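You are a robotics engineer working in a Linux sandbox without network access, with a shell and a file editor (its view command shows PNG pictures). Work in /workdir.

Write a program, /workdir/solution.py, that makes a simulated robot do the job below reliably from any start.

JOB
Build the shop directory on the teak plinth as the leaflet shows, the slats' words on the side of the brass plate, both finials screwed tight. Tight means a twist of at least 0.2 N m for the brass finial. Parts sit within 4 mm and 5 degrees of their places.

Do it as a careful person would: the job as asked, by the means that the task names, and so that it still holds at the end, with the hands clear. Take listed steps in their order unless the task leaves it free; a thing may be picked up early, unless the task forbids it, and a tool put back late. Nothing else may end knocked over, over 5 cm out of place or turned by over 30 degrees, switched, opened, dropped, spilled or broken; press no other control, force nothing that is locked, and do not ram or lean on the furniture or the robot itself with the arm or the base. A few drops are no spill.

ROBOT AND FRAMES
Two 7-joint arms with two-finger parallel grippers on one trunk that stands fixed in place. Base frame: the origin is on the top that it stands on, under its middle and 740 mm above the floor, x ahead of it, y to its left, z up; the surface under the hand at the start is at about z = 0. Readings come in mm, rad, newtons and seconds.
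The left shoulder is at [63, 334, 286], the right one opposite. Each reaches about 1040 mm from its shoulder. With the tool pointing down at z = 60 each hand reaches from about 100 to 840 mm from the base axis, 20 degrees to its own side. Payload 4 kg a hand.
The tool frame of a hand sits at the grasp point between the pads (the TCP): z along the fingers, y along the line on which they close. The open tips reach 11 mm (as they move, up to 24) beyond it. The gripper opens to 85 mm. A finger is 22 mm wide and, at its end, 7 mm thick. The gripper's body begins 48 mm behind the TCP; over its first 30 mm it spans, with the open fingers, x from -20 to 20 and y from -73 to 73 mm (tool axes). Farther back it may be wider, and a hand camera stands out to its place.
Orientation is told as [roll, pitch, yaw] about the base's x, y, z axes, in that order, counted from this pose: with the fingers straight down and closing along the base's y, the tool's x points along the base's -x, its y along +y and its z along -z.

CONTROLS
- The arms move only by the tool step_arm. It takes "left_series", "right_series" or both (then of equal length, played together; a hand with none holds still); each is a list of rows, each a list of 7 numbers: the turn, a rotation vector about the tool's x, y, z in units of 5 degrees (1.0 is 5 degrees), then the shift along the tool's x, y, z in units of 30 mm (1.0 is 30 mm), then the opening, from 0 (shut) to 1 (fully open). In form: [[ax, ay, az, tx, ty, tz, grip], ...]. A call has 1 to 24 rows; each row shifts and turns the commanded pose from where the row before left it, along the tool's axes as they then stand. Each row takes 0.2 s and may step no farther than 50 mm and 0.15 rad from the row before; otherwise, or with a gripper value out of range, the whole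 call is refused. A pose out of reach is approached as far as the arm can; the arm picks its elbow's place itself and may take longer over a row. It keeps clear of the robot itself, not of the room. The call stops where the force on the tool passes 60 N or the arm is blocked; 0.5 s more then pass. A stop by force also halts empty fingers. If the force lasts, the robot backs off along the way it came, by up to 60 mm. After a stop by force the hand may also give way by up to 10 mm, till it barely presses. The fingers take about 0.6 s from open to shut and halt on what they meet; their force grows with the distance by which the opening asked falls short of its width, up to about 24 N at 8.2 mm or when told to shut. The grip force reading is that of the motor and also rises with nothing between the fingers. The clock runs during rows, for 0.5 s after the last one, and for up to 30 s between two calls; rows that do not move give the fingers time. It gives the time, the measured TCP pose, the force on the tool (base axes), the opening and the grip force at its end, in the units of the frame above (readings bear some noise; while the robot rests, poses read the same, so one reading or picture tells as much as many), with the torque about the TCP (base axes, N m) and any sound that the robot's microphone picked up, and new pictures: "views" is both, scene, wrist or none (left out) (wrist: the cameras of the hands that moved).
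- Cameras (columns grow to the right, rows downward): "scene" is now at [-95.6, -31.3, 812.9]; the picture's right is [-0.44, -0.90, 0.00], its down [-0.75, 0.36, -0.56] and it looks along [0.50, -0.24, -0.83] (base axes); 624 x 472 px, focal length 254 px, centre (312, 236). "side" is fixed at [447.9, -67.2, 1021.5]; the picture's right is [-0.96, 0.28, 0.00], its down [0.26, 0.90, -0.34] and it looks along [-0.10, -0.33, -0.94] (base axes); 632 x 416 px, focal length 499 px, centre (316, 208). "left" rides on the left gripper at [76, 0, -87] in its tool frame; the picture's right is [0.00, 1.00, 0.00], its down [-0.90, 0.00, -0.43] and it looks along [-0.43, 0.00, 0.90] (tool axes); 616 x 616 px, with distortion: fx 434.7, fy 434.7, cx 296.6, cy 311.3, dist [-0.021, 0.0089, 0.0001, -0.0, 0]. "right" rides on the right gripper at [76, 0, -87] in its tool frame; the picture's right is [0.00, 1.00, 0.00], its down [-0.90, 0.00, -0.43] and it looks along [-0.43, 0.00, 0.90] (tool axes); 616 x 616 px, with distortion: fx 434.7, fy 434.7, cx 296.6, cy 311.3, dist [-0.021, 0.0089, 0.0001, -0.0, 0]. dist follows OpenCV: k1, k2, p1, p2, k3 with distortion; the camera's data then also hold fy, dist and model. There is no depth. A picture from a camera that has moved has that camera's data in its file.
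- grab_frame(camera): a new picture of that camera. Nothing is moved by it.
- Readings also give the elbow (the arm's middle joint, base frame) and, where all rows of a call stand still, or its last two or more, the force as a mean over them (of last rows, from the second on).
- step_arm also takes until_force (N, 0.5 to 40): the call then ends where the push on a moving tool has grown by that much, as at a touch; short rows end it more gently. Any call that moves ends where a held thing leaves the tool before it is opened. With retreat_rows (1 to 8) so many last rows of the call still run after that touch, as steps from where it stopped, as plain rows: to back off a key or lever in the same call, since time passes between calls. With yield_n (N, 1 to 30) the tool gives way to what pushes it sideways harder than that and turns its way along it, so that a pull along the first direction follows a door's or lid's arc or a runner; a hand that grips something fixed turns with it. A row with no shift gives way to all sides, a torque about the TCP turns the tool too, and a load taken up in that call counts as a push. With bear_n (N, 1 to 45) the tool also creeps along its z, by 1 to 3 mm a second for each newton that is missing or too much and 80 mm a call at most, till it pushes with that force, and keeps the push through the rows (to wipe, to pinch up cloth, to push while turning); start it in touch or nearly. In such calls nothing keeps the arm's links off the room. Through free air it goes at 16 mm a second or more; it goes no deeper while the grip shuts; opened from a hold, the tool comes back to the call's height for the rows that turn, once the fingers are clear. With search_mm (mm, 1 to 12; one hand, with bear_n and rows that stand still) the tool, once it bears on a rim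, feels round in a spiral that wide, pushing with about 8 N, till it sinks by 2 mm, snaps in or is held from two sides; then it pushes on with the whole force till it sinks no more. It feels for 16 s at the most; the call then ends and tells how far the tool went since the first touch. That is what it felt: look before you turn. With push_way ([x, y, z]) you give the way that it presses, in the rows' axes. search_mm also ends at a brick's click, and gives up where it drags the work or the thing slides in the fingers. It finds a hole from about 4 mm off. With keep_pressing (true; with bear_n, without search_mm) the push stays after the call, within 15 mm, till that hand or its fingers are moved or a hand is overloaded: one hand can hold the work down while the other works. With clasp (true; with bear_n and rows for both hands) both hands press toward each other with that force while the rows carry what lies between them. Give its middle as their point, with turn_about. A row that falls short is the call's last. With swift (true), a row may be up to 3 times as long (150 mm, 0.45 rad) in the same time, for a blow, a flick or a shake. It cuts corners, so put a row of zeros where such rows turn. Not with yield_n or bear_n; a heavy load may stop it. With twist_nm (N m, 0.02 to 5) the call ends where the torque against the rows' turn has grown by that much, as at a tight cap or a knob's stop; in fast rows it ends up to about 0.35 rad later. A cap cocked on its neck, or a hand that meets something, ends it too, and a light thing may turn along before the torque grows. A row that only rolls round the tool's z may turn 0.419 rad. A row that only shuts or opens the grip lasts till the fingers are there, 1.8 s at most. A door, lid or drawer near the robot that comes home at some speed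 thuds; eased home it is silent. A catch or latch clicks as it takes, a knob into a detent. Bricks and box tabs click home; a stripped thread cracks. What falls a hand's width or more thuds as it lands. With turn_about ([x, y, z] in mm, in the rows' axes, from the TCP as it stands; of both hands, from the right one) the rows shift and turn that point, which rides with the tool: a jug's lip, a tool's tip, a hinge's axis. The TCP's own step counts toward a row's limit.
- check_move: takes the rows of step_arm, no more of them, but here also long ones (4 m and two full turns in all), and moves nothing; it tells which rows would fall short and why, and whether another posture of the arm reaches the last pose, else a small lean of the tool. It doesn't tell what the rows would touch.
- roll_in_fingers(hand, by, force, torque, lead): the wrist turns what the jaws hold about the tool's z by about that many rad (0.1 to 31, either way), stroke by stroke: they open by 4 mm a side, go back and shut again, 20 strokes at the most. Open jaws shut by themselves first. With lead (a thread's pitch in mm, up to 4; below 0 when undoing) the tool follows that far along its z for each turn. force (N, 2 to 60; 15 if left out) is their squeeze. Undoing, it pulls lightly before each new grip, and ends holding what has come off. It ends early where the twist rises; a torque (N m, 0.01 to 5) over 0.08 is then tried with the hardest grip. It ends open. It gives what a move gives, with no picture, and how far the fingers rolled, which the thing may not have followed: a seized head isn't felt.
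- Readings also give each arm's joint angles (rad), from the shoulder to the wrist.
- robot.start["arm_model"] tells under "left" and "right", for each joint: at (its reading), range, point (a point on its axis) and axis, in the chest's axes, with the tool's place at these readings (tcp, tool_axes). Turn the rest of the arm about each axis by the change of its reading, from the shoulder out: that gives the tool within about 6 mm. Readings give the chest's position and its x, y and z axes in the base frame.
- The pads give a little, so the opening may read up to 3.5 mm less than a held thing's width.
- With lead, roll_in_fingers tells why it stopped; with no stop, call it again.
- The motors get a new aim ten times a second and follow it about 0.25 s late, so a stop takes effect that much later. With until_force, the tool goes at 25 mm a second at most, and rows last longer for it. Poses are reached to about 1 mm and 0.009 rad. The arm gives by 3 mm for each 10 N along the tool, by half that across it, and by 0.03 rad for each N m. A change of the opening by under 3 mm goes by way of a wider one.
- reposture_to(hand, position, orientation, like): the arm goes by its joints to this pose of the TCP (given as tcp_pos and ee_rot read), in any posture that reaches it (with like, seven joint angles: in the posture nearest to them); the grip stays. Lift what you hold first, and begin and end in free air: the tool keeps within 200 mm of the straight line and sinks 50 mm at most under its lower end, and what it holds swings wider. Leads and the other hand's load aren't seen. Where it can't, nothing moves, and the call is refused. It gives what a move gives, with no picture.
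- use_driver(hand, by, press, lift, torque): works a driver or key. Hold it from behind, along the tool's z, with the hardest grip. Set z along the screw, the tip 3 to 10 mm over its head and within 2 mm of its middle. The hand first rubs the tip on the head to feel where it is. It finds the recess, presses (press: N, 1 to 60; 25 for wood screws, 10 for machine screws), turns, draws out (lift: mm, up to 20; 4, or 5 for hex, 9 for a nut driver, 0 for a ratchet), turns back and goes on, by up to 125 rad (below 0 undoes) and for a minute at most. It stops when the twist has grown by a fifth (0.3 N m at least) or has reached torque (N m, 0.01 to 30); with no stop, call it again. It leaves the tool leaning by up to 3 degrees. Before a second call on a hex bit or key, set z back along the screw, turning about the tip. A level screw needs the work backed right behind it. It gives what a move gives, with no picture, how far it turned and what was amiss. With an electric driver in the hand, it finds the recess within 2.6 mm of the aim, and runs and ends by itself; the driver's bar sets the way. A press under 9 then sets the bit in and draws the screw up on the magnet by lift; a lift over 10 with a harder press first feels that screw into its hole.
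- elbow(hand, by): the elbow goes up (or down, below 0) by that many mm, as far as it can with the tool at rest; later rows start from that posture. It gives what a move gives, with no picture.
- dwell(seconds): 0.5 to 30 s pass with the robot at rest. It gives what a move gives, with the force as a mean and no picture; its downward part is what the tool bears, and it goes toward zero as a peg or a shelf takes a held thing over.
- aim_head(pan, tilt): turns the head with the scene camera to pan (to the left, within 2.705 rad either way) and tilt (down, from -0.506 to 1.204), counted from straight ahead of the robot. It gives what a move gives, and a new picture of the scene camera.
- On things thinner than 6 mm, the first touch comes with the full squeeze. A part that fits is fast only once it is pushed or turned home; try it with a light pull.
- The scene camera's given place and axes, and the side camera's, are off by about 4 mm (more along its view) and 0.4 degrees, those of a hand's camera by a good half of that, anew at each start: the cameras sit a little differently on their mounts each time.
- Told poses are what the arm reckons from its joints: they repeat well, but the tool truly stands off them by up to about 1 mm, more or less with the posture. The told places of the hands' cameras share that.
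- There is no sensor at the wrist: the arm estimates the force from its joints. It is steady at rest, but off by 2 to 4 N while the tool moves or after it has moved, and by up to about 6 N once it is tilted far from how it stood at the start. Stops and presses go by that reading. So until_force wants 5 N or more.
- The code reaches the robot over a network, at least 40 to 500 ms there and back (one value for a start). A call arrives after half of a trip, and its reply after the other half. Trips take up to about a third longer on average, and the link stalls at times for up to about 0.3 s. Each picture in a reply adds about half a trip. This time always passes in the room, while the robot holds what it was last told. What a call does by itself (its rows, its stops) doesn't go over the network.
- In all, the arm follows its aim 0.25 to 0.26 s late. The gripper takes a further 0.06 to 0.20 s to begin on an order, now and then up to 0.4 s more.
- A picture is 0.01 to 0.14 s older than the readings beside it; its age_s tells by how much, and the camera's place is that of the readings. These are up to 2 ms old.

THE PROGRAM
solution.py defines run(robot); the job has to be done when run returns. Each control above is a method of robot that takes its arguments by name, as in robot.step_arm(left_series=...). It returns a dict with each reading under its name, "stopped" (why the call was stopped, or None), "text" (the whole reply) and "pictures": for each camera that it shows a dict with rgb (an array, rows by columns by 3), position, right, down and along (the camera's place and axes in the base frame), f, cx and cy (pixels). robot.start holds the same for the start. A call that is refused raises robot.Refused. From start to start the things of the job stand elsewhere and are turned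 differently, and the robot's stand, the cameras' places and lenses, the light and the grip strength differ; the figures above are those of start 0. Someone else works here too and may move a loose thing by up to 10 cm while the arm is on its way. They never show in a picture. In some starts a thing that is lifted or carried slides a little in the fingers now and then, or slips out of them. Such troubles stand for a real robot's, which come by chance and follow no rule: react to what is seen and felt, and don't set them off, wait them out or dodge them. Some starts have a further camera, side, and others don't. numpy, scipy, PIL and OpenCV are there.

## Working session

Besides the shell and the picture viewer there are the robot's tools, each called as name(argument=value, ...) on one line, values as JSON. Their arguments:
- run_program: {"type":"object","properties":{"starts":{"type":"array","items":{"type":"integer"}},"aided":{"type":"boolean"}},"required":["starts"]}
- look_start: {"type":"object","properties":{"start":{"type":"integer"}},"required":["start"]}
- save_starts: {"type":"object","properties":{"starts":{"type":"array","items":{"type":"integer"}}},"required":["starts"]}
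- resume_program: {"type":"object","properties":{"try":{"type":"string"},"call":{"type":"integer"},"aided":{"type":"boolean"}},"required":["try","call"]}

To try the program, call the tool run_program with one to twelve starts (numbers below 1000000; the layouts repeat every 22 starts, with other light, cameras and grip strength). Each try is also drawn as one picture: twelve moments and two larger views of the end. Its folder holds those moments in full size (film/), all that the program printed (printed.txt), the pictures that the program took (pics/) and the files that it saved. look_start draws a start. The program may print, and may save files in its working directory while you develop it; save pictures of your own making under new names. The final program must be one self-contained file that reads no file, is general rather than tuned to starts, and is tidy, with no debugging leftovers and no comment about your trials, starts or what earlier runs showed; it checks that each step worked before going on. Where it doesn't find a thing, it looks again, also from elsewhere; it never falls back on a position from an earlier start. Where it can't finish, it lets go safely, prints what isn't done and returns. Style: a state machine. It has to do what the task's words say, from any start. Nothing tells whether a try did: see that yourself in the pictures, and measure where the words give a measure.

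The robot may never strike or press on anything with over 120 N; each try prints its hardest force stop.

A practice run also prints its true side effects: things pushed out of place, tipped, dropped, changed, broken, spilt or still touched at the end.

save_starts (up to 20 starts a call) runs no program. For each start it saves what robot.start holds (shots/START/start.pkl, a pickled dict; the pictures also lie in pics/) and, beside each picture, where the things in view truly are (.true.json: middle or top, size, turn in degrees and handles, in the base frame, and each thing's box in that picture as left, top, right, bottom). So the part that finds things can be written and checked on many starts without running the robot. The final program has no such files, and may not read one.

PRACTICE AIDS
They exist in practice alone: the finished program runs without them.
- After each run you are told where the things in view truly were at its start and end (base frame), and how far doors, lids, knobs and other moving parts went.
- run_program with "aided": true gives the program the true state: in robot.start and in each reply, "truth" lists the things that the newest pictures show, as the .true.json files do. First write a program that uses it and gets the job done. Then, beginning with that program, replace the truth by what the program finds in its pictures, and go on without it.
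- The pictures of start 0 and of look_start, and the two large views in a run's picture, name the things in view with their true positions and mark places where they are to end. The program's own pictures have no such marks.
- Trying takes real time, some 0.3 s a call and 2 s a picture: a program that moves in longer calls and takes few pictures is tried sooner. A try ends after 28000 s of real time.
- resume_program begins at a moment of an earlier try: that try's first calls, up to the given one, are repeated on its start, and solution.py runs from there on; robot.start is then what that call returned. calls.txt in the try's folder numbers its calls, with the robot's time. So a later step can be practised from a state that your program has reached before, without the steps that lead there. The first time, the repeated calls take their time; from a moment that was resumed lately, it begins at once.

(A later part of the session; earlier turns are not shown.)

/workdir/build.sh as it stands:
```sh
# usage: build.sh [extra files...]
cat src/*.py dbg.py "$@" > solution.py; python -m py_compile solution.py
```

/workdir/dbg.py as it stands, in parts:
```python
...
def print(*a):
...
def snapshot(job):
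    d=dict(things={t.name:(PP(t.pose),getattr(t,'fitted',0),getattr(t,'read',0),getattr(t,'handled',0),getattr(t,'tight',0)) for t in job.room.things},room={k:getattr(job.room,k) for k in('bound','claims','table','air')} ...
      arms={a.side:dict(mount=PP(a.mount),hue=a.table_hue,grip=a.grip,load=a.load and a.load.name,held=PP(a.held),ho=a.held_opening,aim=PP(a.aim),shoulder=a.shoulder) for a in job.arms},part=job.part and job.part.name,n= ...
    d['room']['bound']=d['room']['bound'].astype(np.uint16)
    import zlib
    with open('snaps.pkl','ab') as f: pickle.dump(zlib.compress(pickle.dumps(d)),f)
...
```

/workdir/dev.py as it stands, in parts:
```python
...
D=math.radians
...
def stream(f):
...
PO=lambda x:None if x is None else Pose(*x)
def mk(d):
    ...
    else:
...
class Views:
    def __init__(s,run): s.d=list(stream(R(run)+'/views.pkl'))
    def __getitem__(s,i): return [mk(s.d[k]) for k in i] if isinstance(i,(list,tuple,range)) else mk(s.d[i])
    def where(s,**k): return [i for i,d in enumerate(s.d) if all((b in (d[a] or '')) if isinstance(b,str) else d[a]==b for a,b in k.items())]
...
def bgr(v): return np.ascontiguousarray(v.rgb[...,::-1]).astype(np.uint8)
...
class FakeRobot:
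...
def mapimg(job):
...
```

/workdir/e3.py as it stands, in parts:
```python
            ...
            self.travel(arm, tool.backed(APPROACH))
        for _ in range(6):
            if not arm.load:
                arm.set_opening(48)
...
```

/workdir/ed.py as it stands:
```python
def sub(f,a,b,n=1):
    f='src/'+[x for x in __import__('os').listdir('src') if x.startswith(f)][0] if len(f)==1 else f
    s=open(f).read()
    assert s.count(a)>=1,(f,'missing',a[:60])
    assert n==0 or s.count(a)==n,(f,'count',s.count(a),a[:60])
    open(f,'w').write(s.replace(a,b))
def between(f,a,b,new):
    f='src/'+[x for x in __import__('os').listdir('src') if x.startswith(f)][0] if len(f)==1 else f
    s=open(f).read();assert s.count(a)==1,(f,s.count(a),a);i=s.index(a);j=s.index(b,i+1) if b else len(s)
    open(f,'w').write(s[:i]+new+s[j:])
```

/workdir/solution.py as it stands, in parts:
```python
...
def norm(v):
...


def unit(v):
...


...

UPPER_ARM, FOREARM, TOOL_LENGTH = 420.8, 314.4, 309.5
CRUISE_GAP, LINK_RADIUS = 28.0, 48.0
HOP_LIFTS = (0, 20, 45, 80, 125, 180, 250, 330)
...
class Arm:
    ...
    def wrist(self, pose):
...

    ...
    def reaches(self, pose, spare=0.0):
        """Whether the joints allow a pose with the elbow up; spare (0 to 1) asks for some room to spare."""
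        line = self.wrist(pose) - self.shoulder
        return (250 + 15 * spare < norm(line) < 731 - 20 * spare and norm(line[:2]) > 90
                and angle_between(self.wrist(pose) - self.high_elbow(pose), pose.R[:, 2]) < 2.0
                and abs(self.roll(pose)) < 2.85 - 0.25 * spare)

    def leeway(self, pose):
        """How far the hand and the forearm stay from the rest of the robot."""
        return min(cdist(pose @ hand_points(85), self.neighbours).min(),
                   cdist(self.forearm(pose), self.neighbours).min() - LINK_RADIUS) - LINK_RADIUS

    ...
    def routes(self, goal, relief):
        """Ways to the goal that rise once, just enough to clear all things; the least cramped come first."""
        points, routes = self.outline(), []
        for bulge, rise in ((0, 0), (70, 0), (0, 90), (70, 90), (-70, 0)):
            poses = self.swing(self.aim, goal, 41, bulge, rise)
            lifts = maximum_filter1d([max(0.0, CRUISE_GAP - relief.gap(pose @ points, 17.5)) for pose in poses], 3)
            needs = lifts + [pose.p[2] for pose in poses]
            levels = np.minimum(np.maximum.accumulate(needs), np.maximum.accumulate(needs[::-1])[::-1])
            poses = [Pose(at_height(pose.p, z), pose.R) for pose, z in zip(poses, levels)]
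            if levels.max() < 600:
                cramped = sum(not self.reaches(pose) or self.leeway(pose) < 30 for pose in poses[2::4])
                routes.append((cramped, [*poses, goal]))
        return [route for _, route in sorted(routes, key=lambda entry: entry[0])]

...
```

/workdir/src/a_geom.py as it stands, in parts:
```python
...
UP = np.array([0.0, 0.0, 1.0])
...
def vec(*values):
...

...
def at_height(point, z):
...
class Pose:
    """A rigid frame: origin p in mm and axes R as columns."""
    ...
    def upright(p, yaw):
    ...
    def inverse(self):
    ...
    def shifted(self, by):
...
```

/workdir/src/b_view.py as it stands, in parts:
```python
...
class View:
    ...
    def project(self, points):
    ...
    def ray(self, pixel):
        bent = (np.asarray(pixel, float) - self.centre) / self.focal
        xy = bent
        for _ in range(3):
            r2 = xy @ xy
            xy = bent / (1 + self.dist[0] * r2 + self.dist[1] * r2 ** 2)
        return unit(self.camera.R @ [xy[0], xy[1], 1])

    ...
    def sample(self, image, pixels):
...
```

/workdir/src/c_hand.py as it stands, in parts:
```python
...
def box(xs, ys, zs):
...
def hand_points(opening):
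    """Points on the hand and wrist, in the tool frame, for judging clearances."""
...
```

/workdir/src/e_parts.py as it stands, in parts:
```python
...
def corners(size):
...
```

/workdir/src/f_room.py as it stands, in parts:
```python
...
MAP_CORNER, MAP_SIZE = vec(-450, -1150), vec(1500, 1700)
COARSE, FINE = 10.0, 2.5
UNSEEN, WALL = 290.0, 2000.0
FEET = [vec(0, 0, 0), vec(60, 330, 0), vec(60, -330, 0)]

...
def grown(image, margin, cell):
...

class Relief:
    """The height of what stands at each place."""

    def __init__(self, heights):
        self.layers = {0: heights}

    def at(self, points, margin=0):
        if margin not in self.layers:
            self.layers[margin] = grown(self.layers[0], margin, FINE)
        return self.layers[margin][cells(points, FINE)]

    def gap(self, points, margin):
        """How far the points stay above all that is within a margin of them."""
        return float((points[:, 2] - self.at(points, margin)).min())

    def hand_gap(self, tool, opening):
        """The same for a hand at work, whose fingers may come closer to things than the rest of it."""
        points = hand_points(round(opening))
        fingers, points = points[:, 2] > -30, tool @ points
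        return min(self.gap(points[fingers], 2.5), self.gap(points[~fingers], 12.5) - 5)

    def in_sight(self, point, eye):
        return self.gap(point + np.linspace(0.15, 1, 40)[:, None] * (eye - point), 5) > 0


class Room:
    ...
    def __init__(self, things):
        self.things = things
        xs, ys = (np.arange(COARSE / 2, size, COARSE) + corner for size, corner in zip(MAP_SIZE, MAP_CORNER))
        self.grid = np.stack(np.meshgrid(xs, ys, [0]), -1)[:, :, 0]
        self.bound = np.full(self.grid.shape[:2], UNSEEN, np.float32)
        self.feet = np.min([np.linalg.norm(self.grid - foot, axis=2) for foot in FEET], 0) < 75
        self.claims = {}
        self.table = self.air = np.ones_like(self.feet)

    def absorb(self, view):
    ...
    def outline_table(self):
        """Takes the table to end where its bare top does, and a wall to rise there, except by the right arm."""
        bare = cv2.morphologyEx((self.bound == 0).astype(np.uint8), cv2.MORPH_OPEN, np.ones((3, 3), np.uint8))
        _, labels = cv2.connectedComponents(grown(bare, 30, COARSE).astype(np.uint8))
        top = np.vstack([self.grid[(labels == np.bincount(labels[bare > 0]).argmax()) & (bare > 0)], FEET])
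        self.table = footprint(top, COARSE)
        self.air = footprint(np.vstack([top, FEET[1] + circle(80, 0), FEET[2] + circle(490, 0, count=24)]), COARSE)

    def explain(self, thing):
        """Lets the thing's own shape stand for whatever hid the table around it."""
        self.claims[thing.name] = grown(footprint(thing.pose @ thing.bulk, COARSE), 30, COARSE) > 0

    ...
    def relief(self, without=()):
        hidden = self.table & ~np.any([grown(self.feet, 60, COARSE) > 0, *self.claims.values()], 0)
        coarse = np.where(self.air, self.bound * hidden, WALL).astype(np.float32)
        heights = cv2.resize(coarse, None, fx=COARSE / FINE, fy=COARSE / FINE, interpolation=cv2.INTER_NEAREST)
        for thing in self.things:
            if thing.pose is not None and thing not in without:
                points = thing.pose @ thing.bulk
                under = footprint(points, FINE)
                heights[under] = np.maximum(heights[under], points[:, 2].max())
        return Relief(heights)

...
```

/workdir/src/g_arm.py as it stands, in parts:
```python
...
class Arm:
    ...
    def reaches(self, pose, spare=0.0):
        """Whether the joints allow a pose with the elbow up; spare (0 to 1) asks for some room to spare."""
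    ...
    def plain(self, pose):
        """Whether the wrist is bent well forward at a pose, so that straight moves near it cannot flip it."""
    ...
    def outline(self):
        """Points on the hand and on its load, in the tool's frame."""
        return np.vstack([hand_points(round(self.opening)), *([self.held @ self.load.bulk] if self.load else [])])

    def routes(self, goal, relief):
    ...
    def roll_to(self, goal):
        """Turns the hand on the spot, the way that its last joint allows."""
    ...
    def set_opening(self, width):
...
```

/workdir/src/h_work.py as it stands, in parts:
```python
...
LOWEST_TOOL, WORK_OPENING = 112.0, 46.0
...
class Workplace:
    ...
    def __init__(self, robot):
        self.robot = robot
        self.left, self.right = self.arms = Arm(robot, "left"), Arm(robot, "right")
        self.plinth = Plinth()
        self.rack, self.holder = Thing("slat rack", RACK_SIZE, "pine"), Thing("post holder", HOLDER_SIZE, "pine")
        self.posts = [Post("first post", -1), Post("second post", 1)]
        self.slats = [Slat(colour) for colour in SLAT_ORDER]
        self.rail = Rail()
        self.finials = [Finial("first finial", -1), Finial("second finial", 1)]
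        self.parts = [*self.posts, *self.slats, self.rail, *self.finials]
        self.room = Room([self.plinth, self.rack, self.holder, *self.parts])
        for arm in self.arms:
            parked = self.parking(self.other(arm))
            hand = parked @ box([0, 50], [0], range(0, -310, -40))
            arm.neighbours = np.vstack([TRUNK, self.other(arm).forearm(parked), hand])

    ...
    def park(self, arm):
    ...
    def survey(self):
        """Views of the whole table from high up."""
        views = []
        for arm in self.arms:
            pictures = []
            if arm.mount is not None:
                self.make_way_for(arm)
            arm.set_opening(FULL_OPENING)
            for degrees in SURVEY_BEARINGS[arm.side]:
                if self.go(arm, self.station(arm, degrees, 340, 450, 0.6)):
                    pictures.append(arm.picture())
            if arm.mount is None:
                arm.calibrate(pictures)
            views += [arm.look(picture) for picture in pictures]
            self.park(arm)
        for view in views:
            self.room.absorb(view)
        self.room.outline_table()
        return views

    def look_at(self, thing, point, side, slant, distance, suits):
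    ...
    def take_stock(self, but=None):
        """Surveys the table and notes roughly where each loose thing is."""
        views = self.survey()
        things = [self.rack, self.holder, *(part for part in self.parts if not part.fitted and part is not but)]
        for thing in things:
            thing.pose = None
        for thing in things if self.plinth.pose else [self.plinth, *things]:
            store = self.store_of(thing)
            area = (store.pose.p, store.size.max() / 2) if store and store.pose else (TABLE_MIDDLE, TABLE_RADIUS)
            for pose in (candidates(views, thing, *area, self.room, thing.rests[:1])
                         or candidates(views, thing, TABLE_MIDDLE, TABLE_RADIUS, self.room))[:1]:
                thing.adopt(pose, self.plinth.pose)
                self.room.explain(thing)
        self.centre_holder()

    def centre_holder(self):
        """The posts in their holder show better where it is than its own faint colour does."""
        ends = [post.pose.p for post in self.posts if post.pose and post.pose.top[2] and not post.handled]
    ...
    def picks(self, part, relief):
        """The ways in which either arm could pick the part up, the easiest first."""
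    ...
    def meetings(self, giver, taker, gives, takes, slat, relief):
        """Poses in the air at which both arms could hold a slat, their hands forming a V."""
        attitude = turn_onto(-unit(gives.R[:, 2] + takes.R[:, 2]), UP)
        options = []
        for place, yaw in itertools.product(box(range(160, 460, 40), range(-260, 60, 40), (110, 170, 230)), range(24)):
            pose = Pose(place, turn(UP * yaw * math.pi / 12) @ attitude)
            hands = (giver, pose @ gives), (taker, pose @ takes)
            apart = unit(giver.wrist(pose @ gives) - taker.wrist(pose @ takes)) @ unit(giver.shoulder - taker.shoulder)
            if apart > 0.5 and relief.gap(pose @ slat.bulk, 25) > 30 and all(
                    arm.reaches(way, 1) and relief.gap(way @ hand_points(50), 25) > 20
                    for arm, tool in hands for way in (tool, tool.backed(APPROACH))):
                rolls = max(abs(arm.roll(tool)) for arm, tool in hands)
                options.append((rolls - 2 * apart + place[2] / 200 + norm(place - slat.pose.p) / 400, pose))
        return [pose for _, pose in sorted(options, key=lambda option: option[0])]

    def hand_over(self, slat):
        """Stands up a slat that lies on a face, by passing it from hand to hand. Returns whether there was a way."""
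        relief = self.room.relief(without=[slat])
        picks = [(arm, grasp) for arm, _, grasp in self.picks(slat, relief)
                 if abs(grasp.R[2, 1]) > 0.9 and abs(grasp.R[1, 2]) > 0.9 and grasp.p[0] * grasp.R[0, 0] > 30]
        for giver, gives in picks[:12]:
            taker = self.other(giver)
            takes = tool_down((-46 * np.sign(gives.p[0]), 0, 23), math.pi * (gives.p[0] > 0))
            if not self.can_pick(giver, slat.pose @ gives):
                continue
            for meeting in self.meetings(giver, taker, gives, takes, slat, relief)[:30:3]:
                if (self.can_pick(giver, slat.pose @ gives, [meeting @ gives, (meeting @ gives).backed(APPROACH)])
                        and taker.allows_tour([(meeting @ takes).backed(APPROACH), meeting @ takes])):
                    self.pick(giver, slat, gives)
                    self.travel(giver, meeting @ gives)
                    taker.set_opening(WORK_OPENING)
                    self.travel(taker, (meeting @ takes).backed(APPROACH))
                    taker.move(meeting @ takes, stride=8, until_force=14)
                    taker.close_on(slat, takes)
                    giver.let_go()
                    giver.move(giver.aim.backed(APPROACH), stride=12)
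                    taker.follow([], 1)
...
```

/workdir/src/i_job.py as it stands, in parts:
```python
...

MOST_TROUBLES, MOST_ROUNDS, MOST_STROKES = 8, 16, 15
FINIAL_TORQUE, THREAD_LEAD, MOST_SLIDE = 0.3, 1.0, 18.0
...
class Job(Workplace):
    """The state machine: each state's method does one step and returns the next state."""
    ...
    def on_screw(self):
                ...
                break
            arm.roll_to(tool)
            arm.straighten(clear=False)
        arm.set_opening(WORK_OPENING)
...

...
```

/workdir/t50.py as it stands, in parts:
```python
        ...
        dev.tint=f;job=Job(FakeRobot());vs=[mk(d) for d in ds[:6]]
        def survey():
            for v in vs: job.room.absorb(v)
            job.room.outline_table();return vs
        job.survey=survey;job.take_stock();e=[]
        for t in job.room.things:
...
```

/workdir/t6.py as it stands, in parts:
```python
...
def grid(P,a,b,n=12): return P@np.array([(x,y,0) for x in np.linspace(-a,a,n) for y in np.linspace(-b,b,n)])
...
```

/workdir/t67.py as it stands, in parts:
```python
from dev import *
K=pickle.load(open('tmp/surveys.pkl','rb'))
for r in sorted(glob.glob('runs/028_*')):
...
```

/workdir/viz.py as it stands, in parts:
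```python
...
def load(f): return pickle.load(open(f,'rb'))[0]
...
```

View /workdir/tmp/a.png

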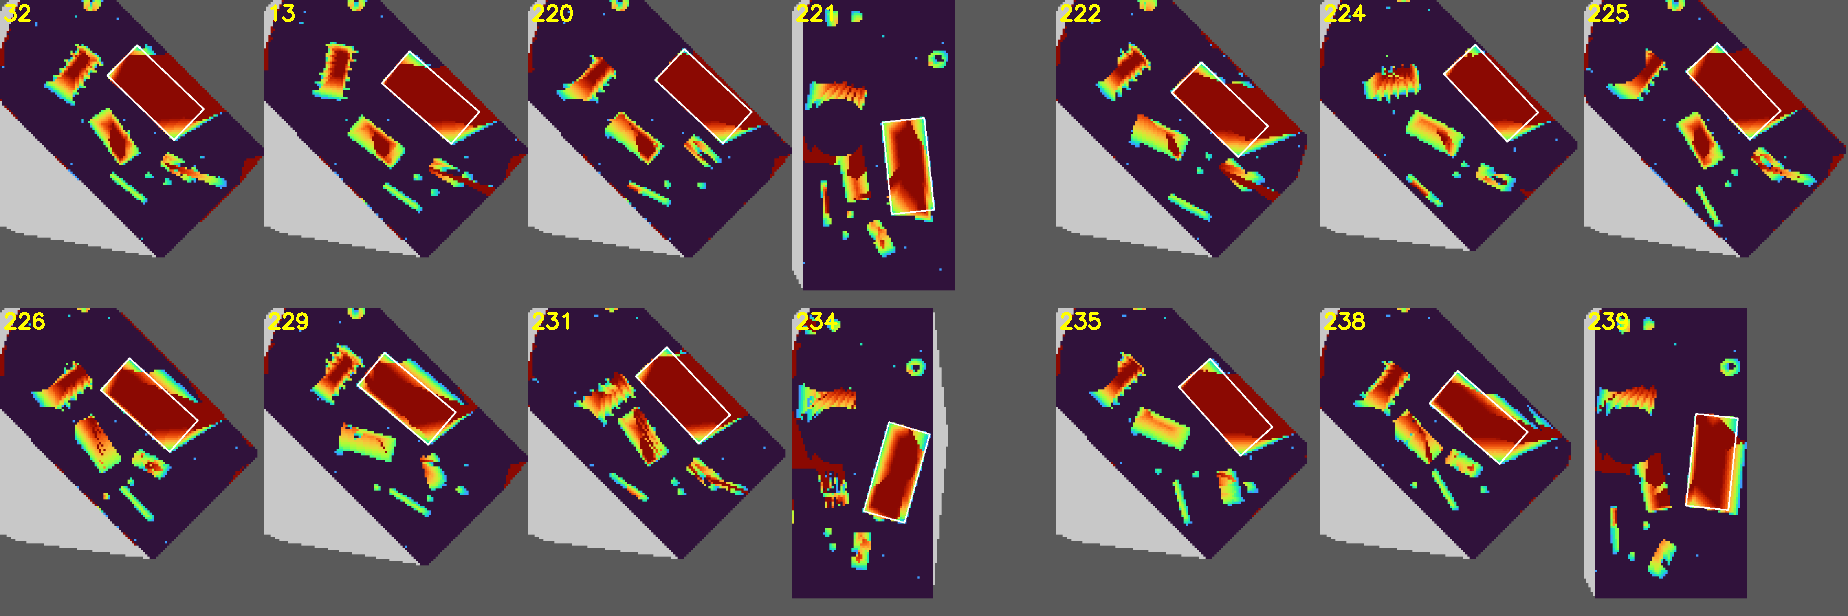

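View /workdir/tmp/b.png

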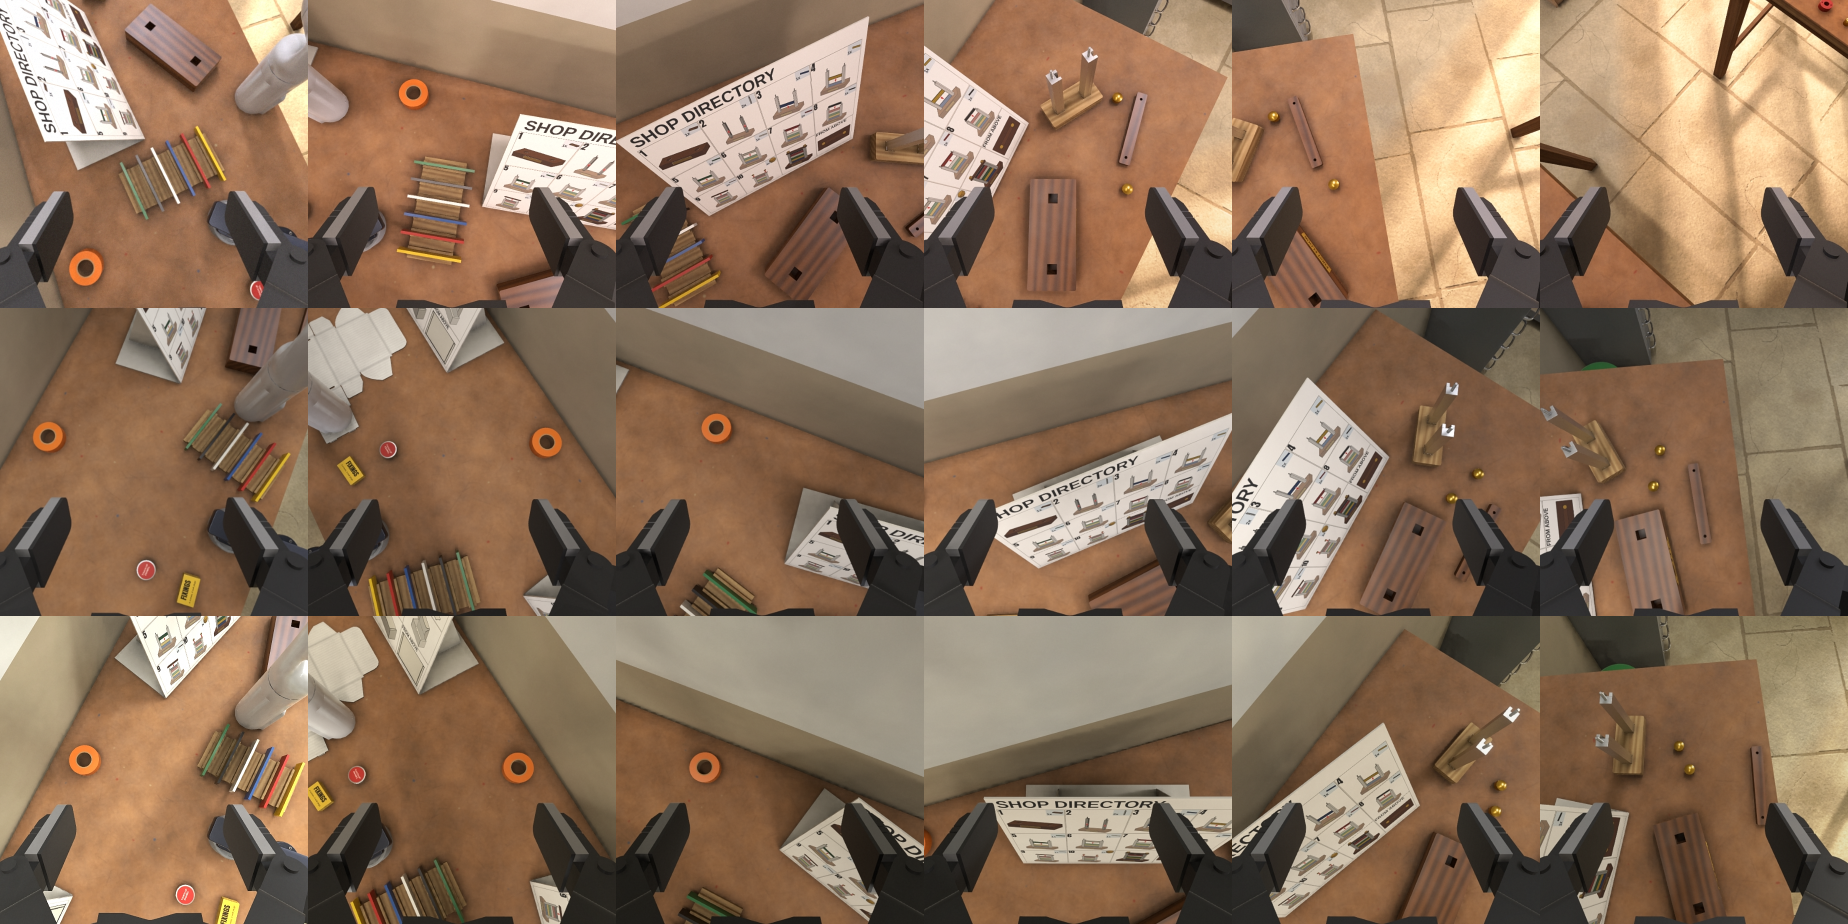

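```bash
cd /workdir && python - <<'E'
from ed import *
sub('f','''UNSEEN, WALL = 290.0, 2000.0
''','''UNSEEN, WALL, LEAFLET_SLOPE = 290.0, 2000.0, 2.75
''')
sub('f','''class Relief:
''','''def largest_patch(mask, joined):
    """The part of a mask that lies in one patch of the joined mask and is the largest of these."""
    _, labels = cv2.connectedComponents(joined.astype(np.uint8))
    return mask & (labels == np.bincount(labels[mask], minlength=1).argmax())


class Relief:
''')
sub('f','''        bare = cv2.morphologyEx((self.bound == 0).astype(np.uint8), cv2.MORPH_OPEN, np.ones((3, 3), np.uint8))
        _, labels = cv2.connectedComponents(grown(bare, 30, COARSE).astype(np.uint8))
        top = np.vstack([self.grid[(labels == np.bincount(labels[bare > 0]).argmax()) & (bare > 0)], FEET])
''','''        bare = cv2.morphologyEx((self.bound == 0).astype(np.uint8), cv2.MORPH_OPEN, np.ones((3, 3), np.uint8))
        top = np.vstack([self.grid[largest_patch(bare > 0, grown(bare, 30, COARSE))], FEET])
''')
sub('f','''    def explain(self, thing):
''','''    def outline_leaflet(self):
        """The leaflet is the broadest tall thing. It keeps its shape of a tent, though low views see under it."""
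        core = grown((self.bound < 200) | ~self.table, 60, COARSE) == 0
        under = grown(largest_patch(core, core), 80, COARSE) > 0
        if under.any():
            across = self.grid[under] @ np.linalg.eigh(np.cov(self.grid[under].T))[1][:, 1]
            tent = LEAFLET_SLOPE * np.minimum(across - across.min(), across.max() - across)
            self.leaflet[under] = np.maximum(self.leaflet[under], np.minimum(self.bound[under], tent))

    def explain(self, thing):
''')
sub('f','''        self.feet = np.min(''','''        self.leaflet = np.zeros_like(self.bound)
        self.feet = np.min(''')
sub('f','''np.where(self.air, self.bound * hidden, WALL)''','''np.where(self.air, np.maximum(self.bound * hidden, self.leaflet), WALL)''')
sub('h','''        self.room.outline_table()
''','''        self.room.outline_table()
        self.room.outline_leaflet()
''')
sub('dbg.py',"for k in('bound','claims','table','air')","for k in('bound','claims','table','air','leaflet')")
E
cat > t68.py <<'E'
from dev import *
K=pickle.load(open('tmp/surveys.pkl','rb'))
tiles=[]
def px(p): return (int((p[0]-MAP_CORNER[0])/FINE),int(MAP_SIZE[1]/FINE-(p[1]-MAP_CORNER[1])/FINE))
for s in K:
    ds=K[s];job=Job(FakeRobot());vs=[mk(d) for d in ds[:6]];room=job.room
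    for v in vs: room.absorb(v)
    room.outline_table();room.outline_leaflet();room.bound[:]=0;im=mapimg(job)
    t=[t for d in ds for t in d['truth'] if 'leaflet' in t['name']][0];P=Pose.upright(at_height(t['centre'],0),D(t['yaw']))
    c=P@corners(vec(*t['size']))[[0,2,6,4]]
    g=box(np.linspace(-210,210,43),np.linspace(-96,96,25),[0]);g[:,2]=265*(1-abs(g[:,1])/96.5)
    rel=room.relief();d=(P@g)[:,2]-rel.at(P@g,17.5);print(s,'%.0f'%d.max(),g[d.argmax()].round(),end=' | ')
    cv2.polylines(im,[np.array([px(p) for p in c])],True,(255,255,255),2)
    im=cv2.resize(im[150:550,200:560],None,fx=.5,fy=.5);cv2.putText(im,str(s),(3,20),0,.7,(0,255,255),2);tiles.append(im)
while len(tiles)%10: tiles.append(tiles[0]*0)
cv2.imwrite('tmp/a.png',np.vstack([np.hstack(tiles[k:k+10]) for k in range(0,len(tiles),10)]))
E
python t68.py
```

```text
62 133 [210. -48. 133.] | 54 89 [210. -64.  89.] | 42 89 [210. -64.  89.] | 41 67 [-210.   72.   67.] | 39 111 [210. -56. 111.] | 35 133 [210. -48. 133.] | 34 89 [210. -64.  89.] | 30 67 [210. -72.  67.] | 29 111 [210. -56. 111.] | 26 133 [210. -48. 133.] | 25 89 [210. -64.  89.] | 14 265 [-210.    0.  265.] | 9 111 [210. -56. 111.] | 5 89 [210. -64.  89.] | 43 111 [210. -56. 111.] | 37 133 [210. -48. 133.] | 28 133 [210. -48. 133.] | 21 111 [210. -56. 111.] | 2 133 [210. -48. 133.] | 11 111 [210. -56. 111.] | 1 265 [-210.    0.  265.] | 0 111 [210. -56. 111.] | 40 133 [210. -48. 133.] | 4 133 [210. -48. 133.] | 38 111 [210. -56. 111.] | 32 89 [210. -64.  89.] | 13 133 [210. -48. 133.] | 220 111 [210. -56. 111.] | 221 265 [-210.    0.  265.] | 222 133 [210. -48. 133.] | 224 133 [210. -48. 133.] | 225 89 [210. -64.  89.] | 226 133 [210. -48. 133.] | 229 111 [210. -56. 111.] | 231 111 [210. -56. 111.] | 234 265 [-210.    0.  265.] | 235 133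 [210. -48. 133.] | 238 155 [210. -40. 155.] | 239 89 [210. -64.  89.] | 
```

View /workdir/tmp/a.png

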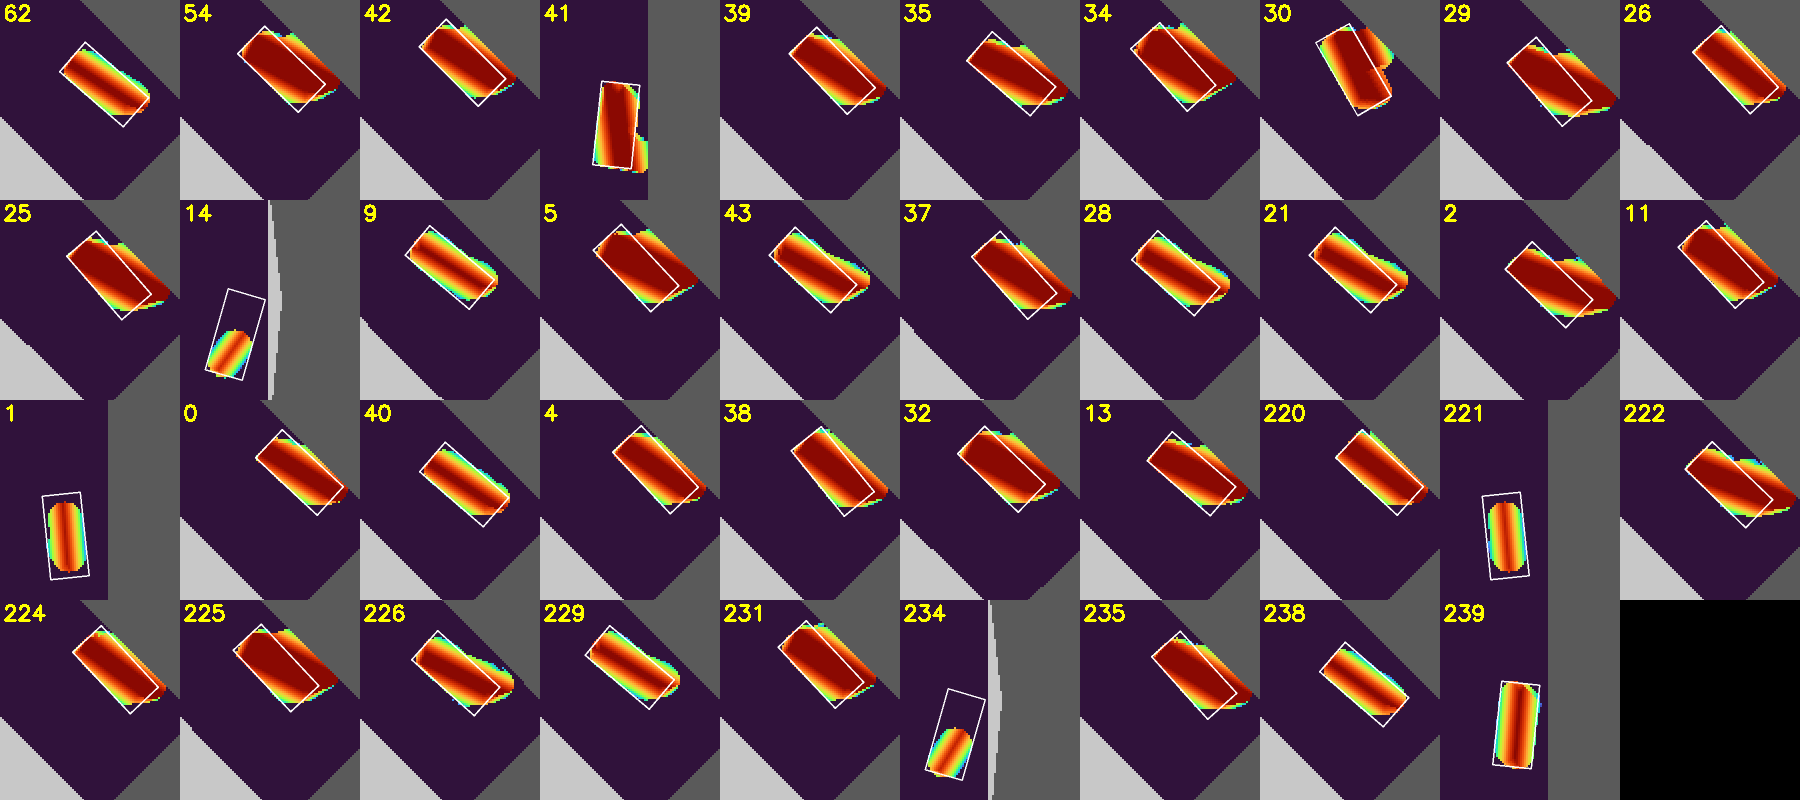

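```bash
cd /workdir && python - <<'E'
from ed import *
between('f','    def outline_leaflet(self):','    def explain(self','''    def unexplained(self):
        """The bound on the height of what stands on the table besides the known things and the robot."""
        return self.bound * (self.table & ~np.any([grown(self.feet, 60, COARSE) > 0, *self.claims.values()], 0))

    def outline_leaflet(self):
        """The leaflet is the broadest unknown thing. It keeps its shape of a tent, though low views see under it."""
        heights = self.unexplained()
        core = grown(heights == 0, 50, COARSE) == 0
        under = (grown(largest_patch(core, core), 80, COARSE) > 0) & (heights > 0)
        if under.any():
            across = self.grid[under] @ np.linalg.eigh(np.cov(self.grid[under].T))[1][:, 1]
            tent = LEAFLET_SLOPE * np.minimum(across - across.min(), across.max() - across)
            self.leaflet[under] = np.maximum(self.leaflet[under], np.minimum(heights[under], tent))

''')
sub('f','''        hidden = self.table & ~np.any([grown(self.feet, 60, COARSE) > 0, *self.claims.values()], 0)
        coarse = np.where(self.air, np.maximum(self.bound * hidden, self.leaflet), WALL)''','''        coarse = np.where(self.air, np.maximum(self.unexplained(), self.leaflet), WALL)''')
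sub('h','''        self.room.outline_leaflet()
''','')
sub('h','''        self.centre_holder()

''','''        self.centre_holder()
        self.room.outline_leaflet()

''')
sub('t68.py','''    for v in vs: room.absorb(v)
    room.outline_table();room.outline_leaflet();room.bound[:]=0;''','''    def survey():
        for v in vs: job.room.absorb(v)
        job.room.outline_table();return vs
    job.survey=survey;job.take_stock();room.bound[:]=0;''')
E
time python t68.py
```

```text
62 41 [210. -16. 221.] | 54 27 [210.  -8. 243.] | 42 17 [210. -16. 221.] | 41 25 [-210.    0.  265.] | 39 17 [210. -16. 221.] | 35 39 [210.  -8. 243.] | 34 15 [210.  -8. 243.] | 30 15 [210.  -8. 243.] | 29 19 [210. -24. 199.] | 26 29 [210. -16. 221.] | 25 37 [210.   0. 265.] | 14 23 [-210.   40.  155.] | 9 17 [210. -16. 221.] | 5 37 [210.   0. 265.] | 43 37 [210.   0. 265.] | 37 29 [210. -16. 221.] | 28 39 [210.  -8. 243.] | 21 37 [210.   0. 265.] | 2 17 [210. -16. 221.] | 11 25 [210.   0. 265.] | 1 49 [210.   0. 265.] | 0 19 [210. -24. 199.] | 40 39 [210.  -8. 243.] | 4 29 [210. -16. 221.] | 38 27 [210.  -8. 243.] | 32 17 [210. -16. 221.] | 13 39 [210.  -8. 243.] | 220 19 [210. -24. 199.] | 221 39 [210.  -8. 243.] | 222 19 [210. -24. 199.] | 224 29 [210. -16. 221.] | 225 37 [210.   0. 265.] | 226 37 [210.   0. 265.] | 229 17 [210. -16. 221.] | 231 25 [210.   0. 265.] | 234 23 [-210.   40.  155.] | 235 29 [210. -16. 221.] | 238 41 [210. -16. 221.] | 239 33 [-210.   32.  177.] | 
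real	1m54.694s
user	1m57.960s
sys	0m2.233s
```

View /workdir/tmp/a.png

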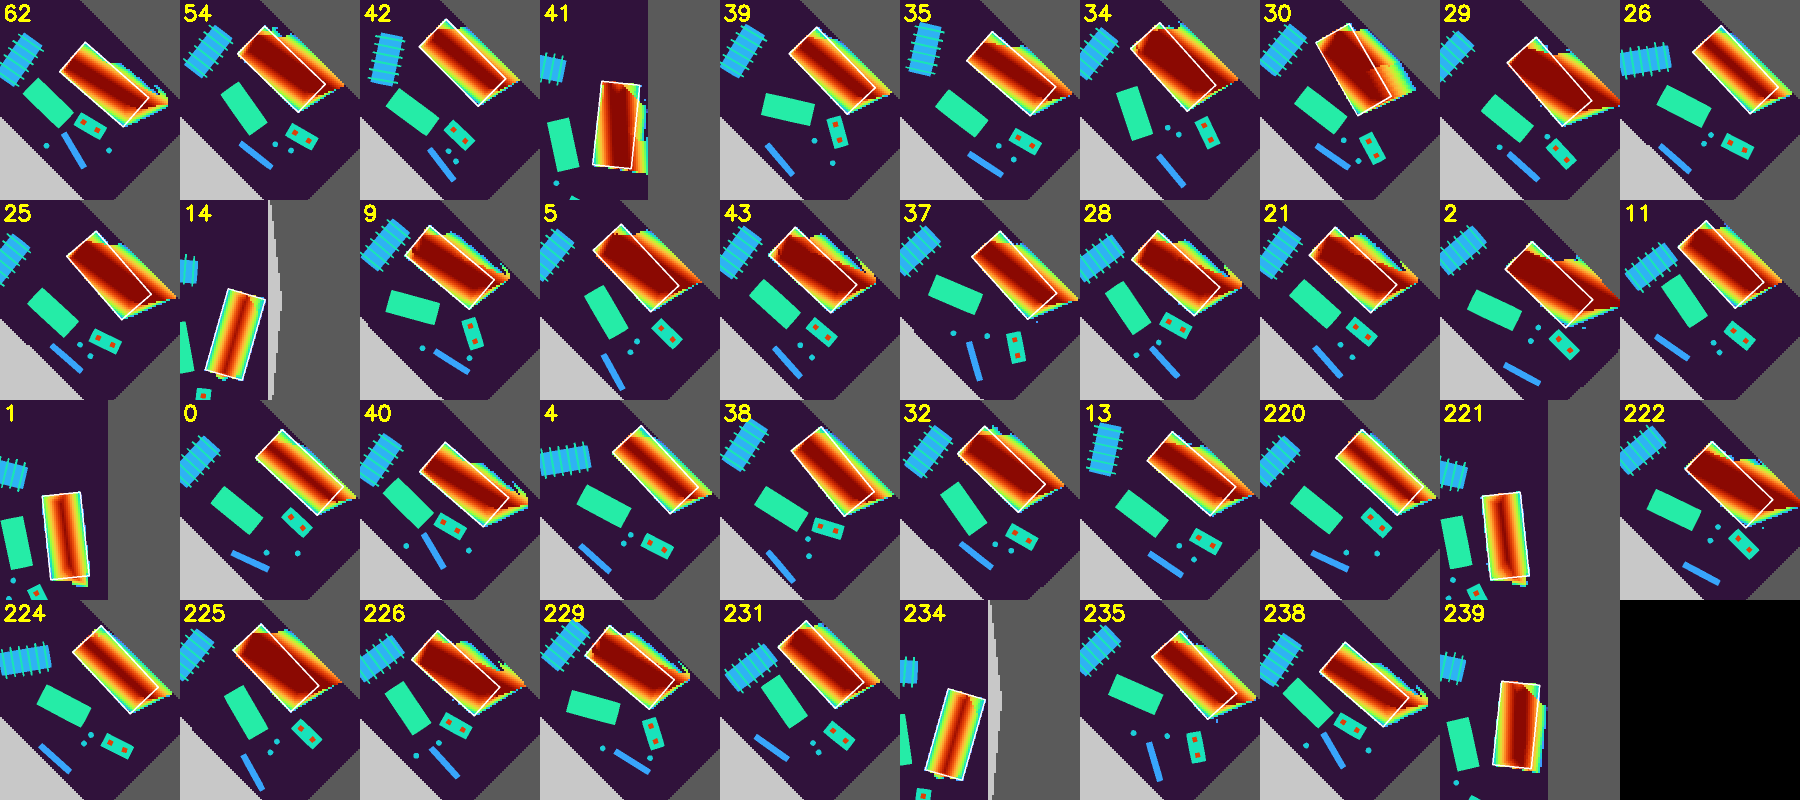

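```bash
cd /workdir && cat t63.py; python - <<'E'
from ed import *
sub('h','''range(-260, 60, 40), (110, 170, 230)), range(24)):''','''range(-260, 60, 40), (230, 290, 350)), range(24)):''')
sub('h','''                    arm.reaches(way, 1) and relief.gap(way @ hand_points(50), 25) > 20
''','''                    arm.reaches(way, 1) and arm.plain(way) and relief.gap(way @ hand_points(50), 25) > 20
''')
sub('h','''        for giver, gives in picks[:12]:
''','''        for arm in self.arms:
            self.park(arm)
        for giver, gives in picks[:12]:
''')
sub('g','''        for _ in range(3):
            start, end = self.hop_ends''','''        for _ in range(6):
            start, end = self.hop_ends''')
sub('i','''            arm.roll_to(tool)
''','''            if arm.opening > WORK_OPENING:
                arm.set_opening(WORK_OPENING)
            arm.roll_to(tool)
''')
sub('i','8, 16, 15','8, 16, 25')
sub('g','''        """Points on the hand and on its load, in the tool's frame."""
        return np.vstack([hand_points(round(self.opening)), *([self.held @ self.load.bulk] if self.load else [])])
''','''        """Points on the hand and on its load, in the tool's frame; the load also as it would hang after a slip."""
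        load = [self.held.shifted(UP * sag) @ self.load.bulk for sag in (0, self.load.sag)] if self.load else []
        return np.vstack([hand_points(round(self.opening)), *load])
''')
E
grep -n "give = " src/e_parts.py; grep -n "outline()" src/*.py
```

```text
from dev import *
for run,call in (('028_start224',649),('028_start239',546)):
  d=[d for d in snaps(run) if d['n']==call and d['state']=='REGRASP'][0];job=job_of(d);slat=job.part
  relief=job.room.relief(without=[slat])
  for giver in job.arms:
    taker=job.other(giver)
    for sx,sy in itertools.product((1,-1),(1,-1)):
        along=vec(0,-sy,0);x=vec(sx,0,0);gives=Pose((42*sx,21.3*sy,0),np.column_stack([x,np.cross(along,x),along]))
        takes=tool_down((-46*sx,0,23),math.pi*(sx>0))
        res=[]
        for share in (0.5,0.3,0.7):
          attitude=turn_onto(-unit(math.sin(share*math.pi/2)*gives.R[:,2]+math.cos(share*math.pi/2)*takes.R[:,2]),UP)
          for place,yaw in itertools.product(box(range(200,520,60),range(-240,100,60),(110,170,230,290,350,410)),range(24)):
            pose=Pose(place,turn(UP*yaw*math.pi/12)@attitude);hands=(giver,pose@gives),(taker,pose@takes)
            apart=unit(giver.wrist(pose@gives)-taker.wrist(pose@takes))@unit(giver.shoulder-taker.shoulder)
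            if apart<0.5 or not all(arm.reaches(way,1) for arm,tool in hands for way in(tool,tool.backed(60))): continue
            if not all(relief.gap(way@hand_points(50),25)>20 for arm,tool in hands for way in(tool,tool.backed(60))): continue
            q=np.array([arm.posture(way) for arm,tool in hands for way in(tool,tool.backed(60))])
            res.append((share,place[2],(q[:,5]*np.cos(q[:,4])).min(),abs(q[:,4]).max(),abs(q[:,6]).max(),apart,*place[:2]))
        res=np.array(res);ok=res[(res[:,2]>0.2)&(res[:,3]<1.0)]
        print(run,giver.side,sx,sy,'all',len(res),'plain by z',[[int(((ok[:,0]==s)&(ok[:,1]==z)).sum()) for z in(110,170,230,290,350,410)] for s in(.5,.3,.7)],'min j7 %.2f'%ok[:,4].min(),ok[ok[:,0]==.5][:1])
244:    give = (2.0, 0.03)
351:    give = (1.0, 0.02)
src/g_arm.py:162:        points, routes = self.outline(), []
src/g_arm.py:176:        points, here = self.outline(), self.posture(self.aim, self.joints)
```

```bash
cd /workdir && for r in runs/028*; do echo $r $(grep -c "DRAW BACK" $r/log.txt) $(grep -c AFRESH $r/log.txt) $(grep -c "^   no " $r/log.txt) $(grep -c Trouble $r/log.txt); done; grep -h Trouble runs/028*/log.txt | sed 's/^## [0-9]* //' | cut -c1-110| sort | uniq -c | sort -rn; grep -h "^   no " runs/028*/log.txt | sed 's/^   no [0-9]* //' | sed 's/[0-9]\+/N/g' | cut -c1-150 | sort | uniq -c | sort -rn | head -8
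```

```text
runs/028_start220 0 0 1 0
runs/028_start221 0 0 2 1
runs/028_start222 0 0 0 0
runs/028_start224 0 0 138 3
runs/028_start225 0 0 0 1
runs/028_start226 0 0 0 0
runs/028_start229 0 0 0 3
runs/028_start231 0 0 0 0
runs/028_start234 0 0 5 2
runs/028_start235 0 0 0 0
runs/028_start238 0 0 0 0
runs/028_start239 0 0 10 3
      5 Trouble: the red slat slipped out of the fingers.
      1 Trouble: the white slat slipped out of the fingers.
      1 Trouble: the top rail slipped out of the fingers.
      1 Trouble: the top rail is no longer where it was.
      1 Trouble: the right arm did not get where it should (it fell short).
      1 Trouble: the left arm did not get where it should (stopped in row 16 (left hand): the arm was blocked (upper a
      1 Trouble: the first finial is no longer where it was.
      1 Trouble: the first finial did not screw on (None).
      1 Trouble: the black slat slipped out of the fingers.
     64 left hand would fall short: row N, N, N, N (row N: the arm would meet the other arm; short by N.N mm and N.N rad; no clear posture reaches the last po
     36 left hand would fall short: row N, N, N, N (row N: the arm would meet the other arm; short by N.N mm and N.N rad; another posture of the arm reaches t
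     12 right hand would fall short: row N (row N: the arm would meet the robot's body; short by N.N mm and N.N rad; another posture of the arm reaches the la
      8 left hand would fall short: row N, N, N (row N: joint N, N at its end (N is at the shoulder); short by N.N mm and N.N rad; another posture of the arm 
      7 left hand would fall short: row N, N, N (row N: the arm would meet the other arm; short by N.N mm and N.N rad; no clear posture reaches the last pose 
      6 right hand would fall short: row N, N (row N: the arm would meet the robot's body; short by N.N mm and N.N rad; another posture of the arm reaches the
      6 left hand would fall short: row N, N, N, N (row N: joint N, N at its end (N is at the shoulder); short by N.N mm and N.N rad; another posture of the a
      4 right hand would fall short: row N, N, N (row N: the arm would meet the robot's body; short by N.N mm and N.N rad; another posture of the arm reaches 
```

```bash
cd /workdir && python - <<'E'
from ed import *
sub('g','''UPPER_ARM, FOREARM, TOOL_LENGTH = 420.8, 314.4, 309.5
''','''UPPER_ARM, FOREARM, TOOL_LENGTH, REACH = 420.8, 314.4, 309.5, 731.0
''')
sub('g','norm(line) < 731 - 20 * spare','norm(line) < REACH - 20 * spare')
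sub('g','''    def leeway(self, pose):
''','''    def reined(self, pose):
        """A pose drawn in toward the shoulder where it is a little out of reach."""
        line = self.wrist(pose) - self.shoulder
        return pose.shifted(-np.clip(1.2 * (norm(line) - REACH + 1), 0, 12) * unit(at_height(line, 0)))

    def leeway(self, pose):
''')
sub('g','''            poses = [Pose(at_height(pose.p, z), pose.R) for pose, z in zip(poses, levels)]''','''            poses = [self.reined(Pose(at_height(pose.p, z), pose.R)) for pose, z in zip(poses, levels)]''')
sub('e','''    give = (2.0, 0.03)
''','''    give, sag = (2.0, 0.03), 0.0
''')
sub('e','''    give = (1.0, 0.02)
''','''    give, sag = (1.0, 0.02), 20.0
''')
E
sh build.sh; python -c "import solution"; python -m pyflakes solution.py 2>/dev/null | head; ls runs/028_start220 runs/028_start220/film
```

```text
runs/028_start220:
calls.txt
film
film.png
log.txt
pics
printed.txt
snaps.pkl
solution.py
views.pkl

runs/028_start220/film:
00_0s.png
01_56s.png
02_93s.png
03_155s.png
04_224s.png
05_347s.png
06_483s.png
07_701s.png
08_822s.png
09_1012s.png
10_1188s.png
11_1437s.png
```

```bash
cd /workdir && cat > t69.py <<'E'
# front of the finished stack, rectified, from the harness's views
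from dev import *
tiles=[]
for r in sorted(glob.glob('runs/%s_*'%sys.argv[1])):
    ds=[d for d in stream(r+'/views.pkl') if d['part'] in('black slat','top rail','first finial','second finial') and d['things'].get('plinth')]
    def score(d):
        P=PO(d['things']['plinth']);b=PO(d['things']['black slat']) if d['things']['black slat'] else None
        if b is None or norm((b.p-P.p)[:2])>15 or d['load']: return -1
        v=mk(d);g=P@box(range(-70,71,10),[-3],range(20,176,10));e=P.inverse()@v.camera.p-vec(0,0,100)
        return (v.sample(v.free,v.project(g))>.99).mean()*-e[1]/norm(e)**2
    d=max(ds,key=score);v=mk(d);P=PO(d['things']['plinth'])
    x,z=np.meshgrid(np.arange(-100,100,.66),np.arange(185,-75,-.66))
    y=np.where(z>19.5,-3,np.maximum(-55,z-22.5));zz=np.where(z>19.5,z,np.minimum(19.5,z+52))
    im=v.sample(bgr(v),v.project(P@np.stack([x,y,zz],-1)));cv2.putText(im,r.split('start')[1],(3,16),0,.6,(0,255,255),2);tiles.append(im)
while len(tiles)%6: tiles.append(tiles[0]*0)
cv2.imwrite('tmp/a.png',np.vstack([np.hstack(tiles[k:k+6]) for k in range(0,len(tiles),6)]))
E
python t69.py 028
```

```text
(no output)
```

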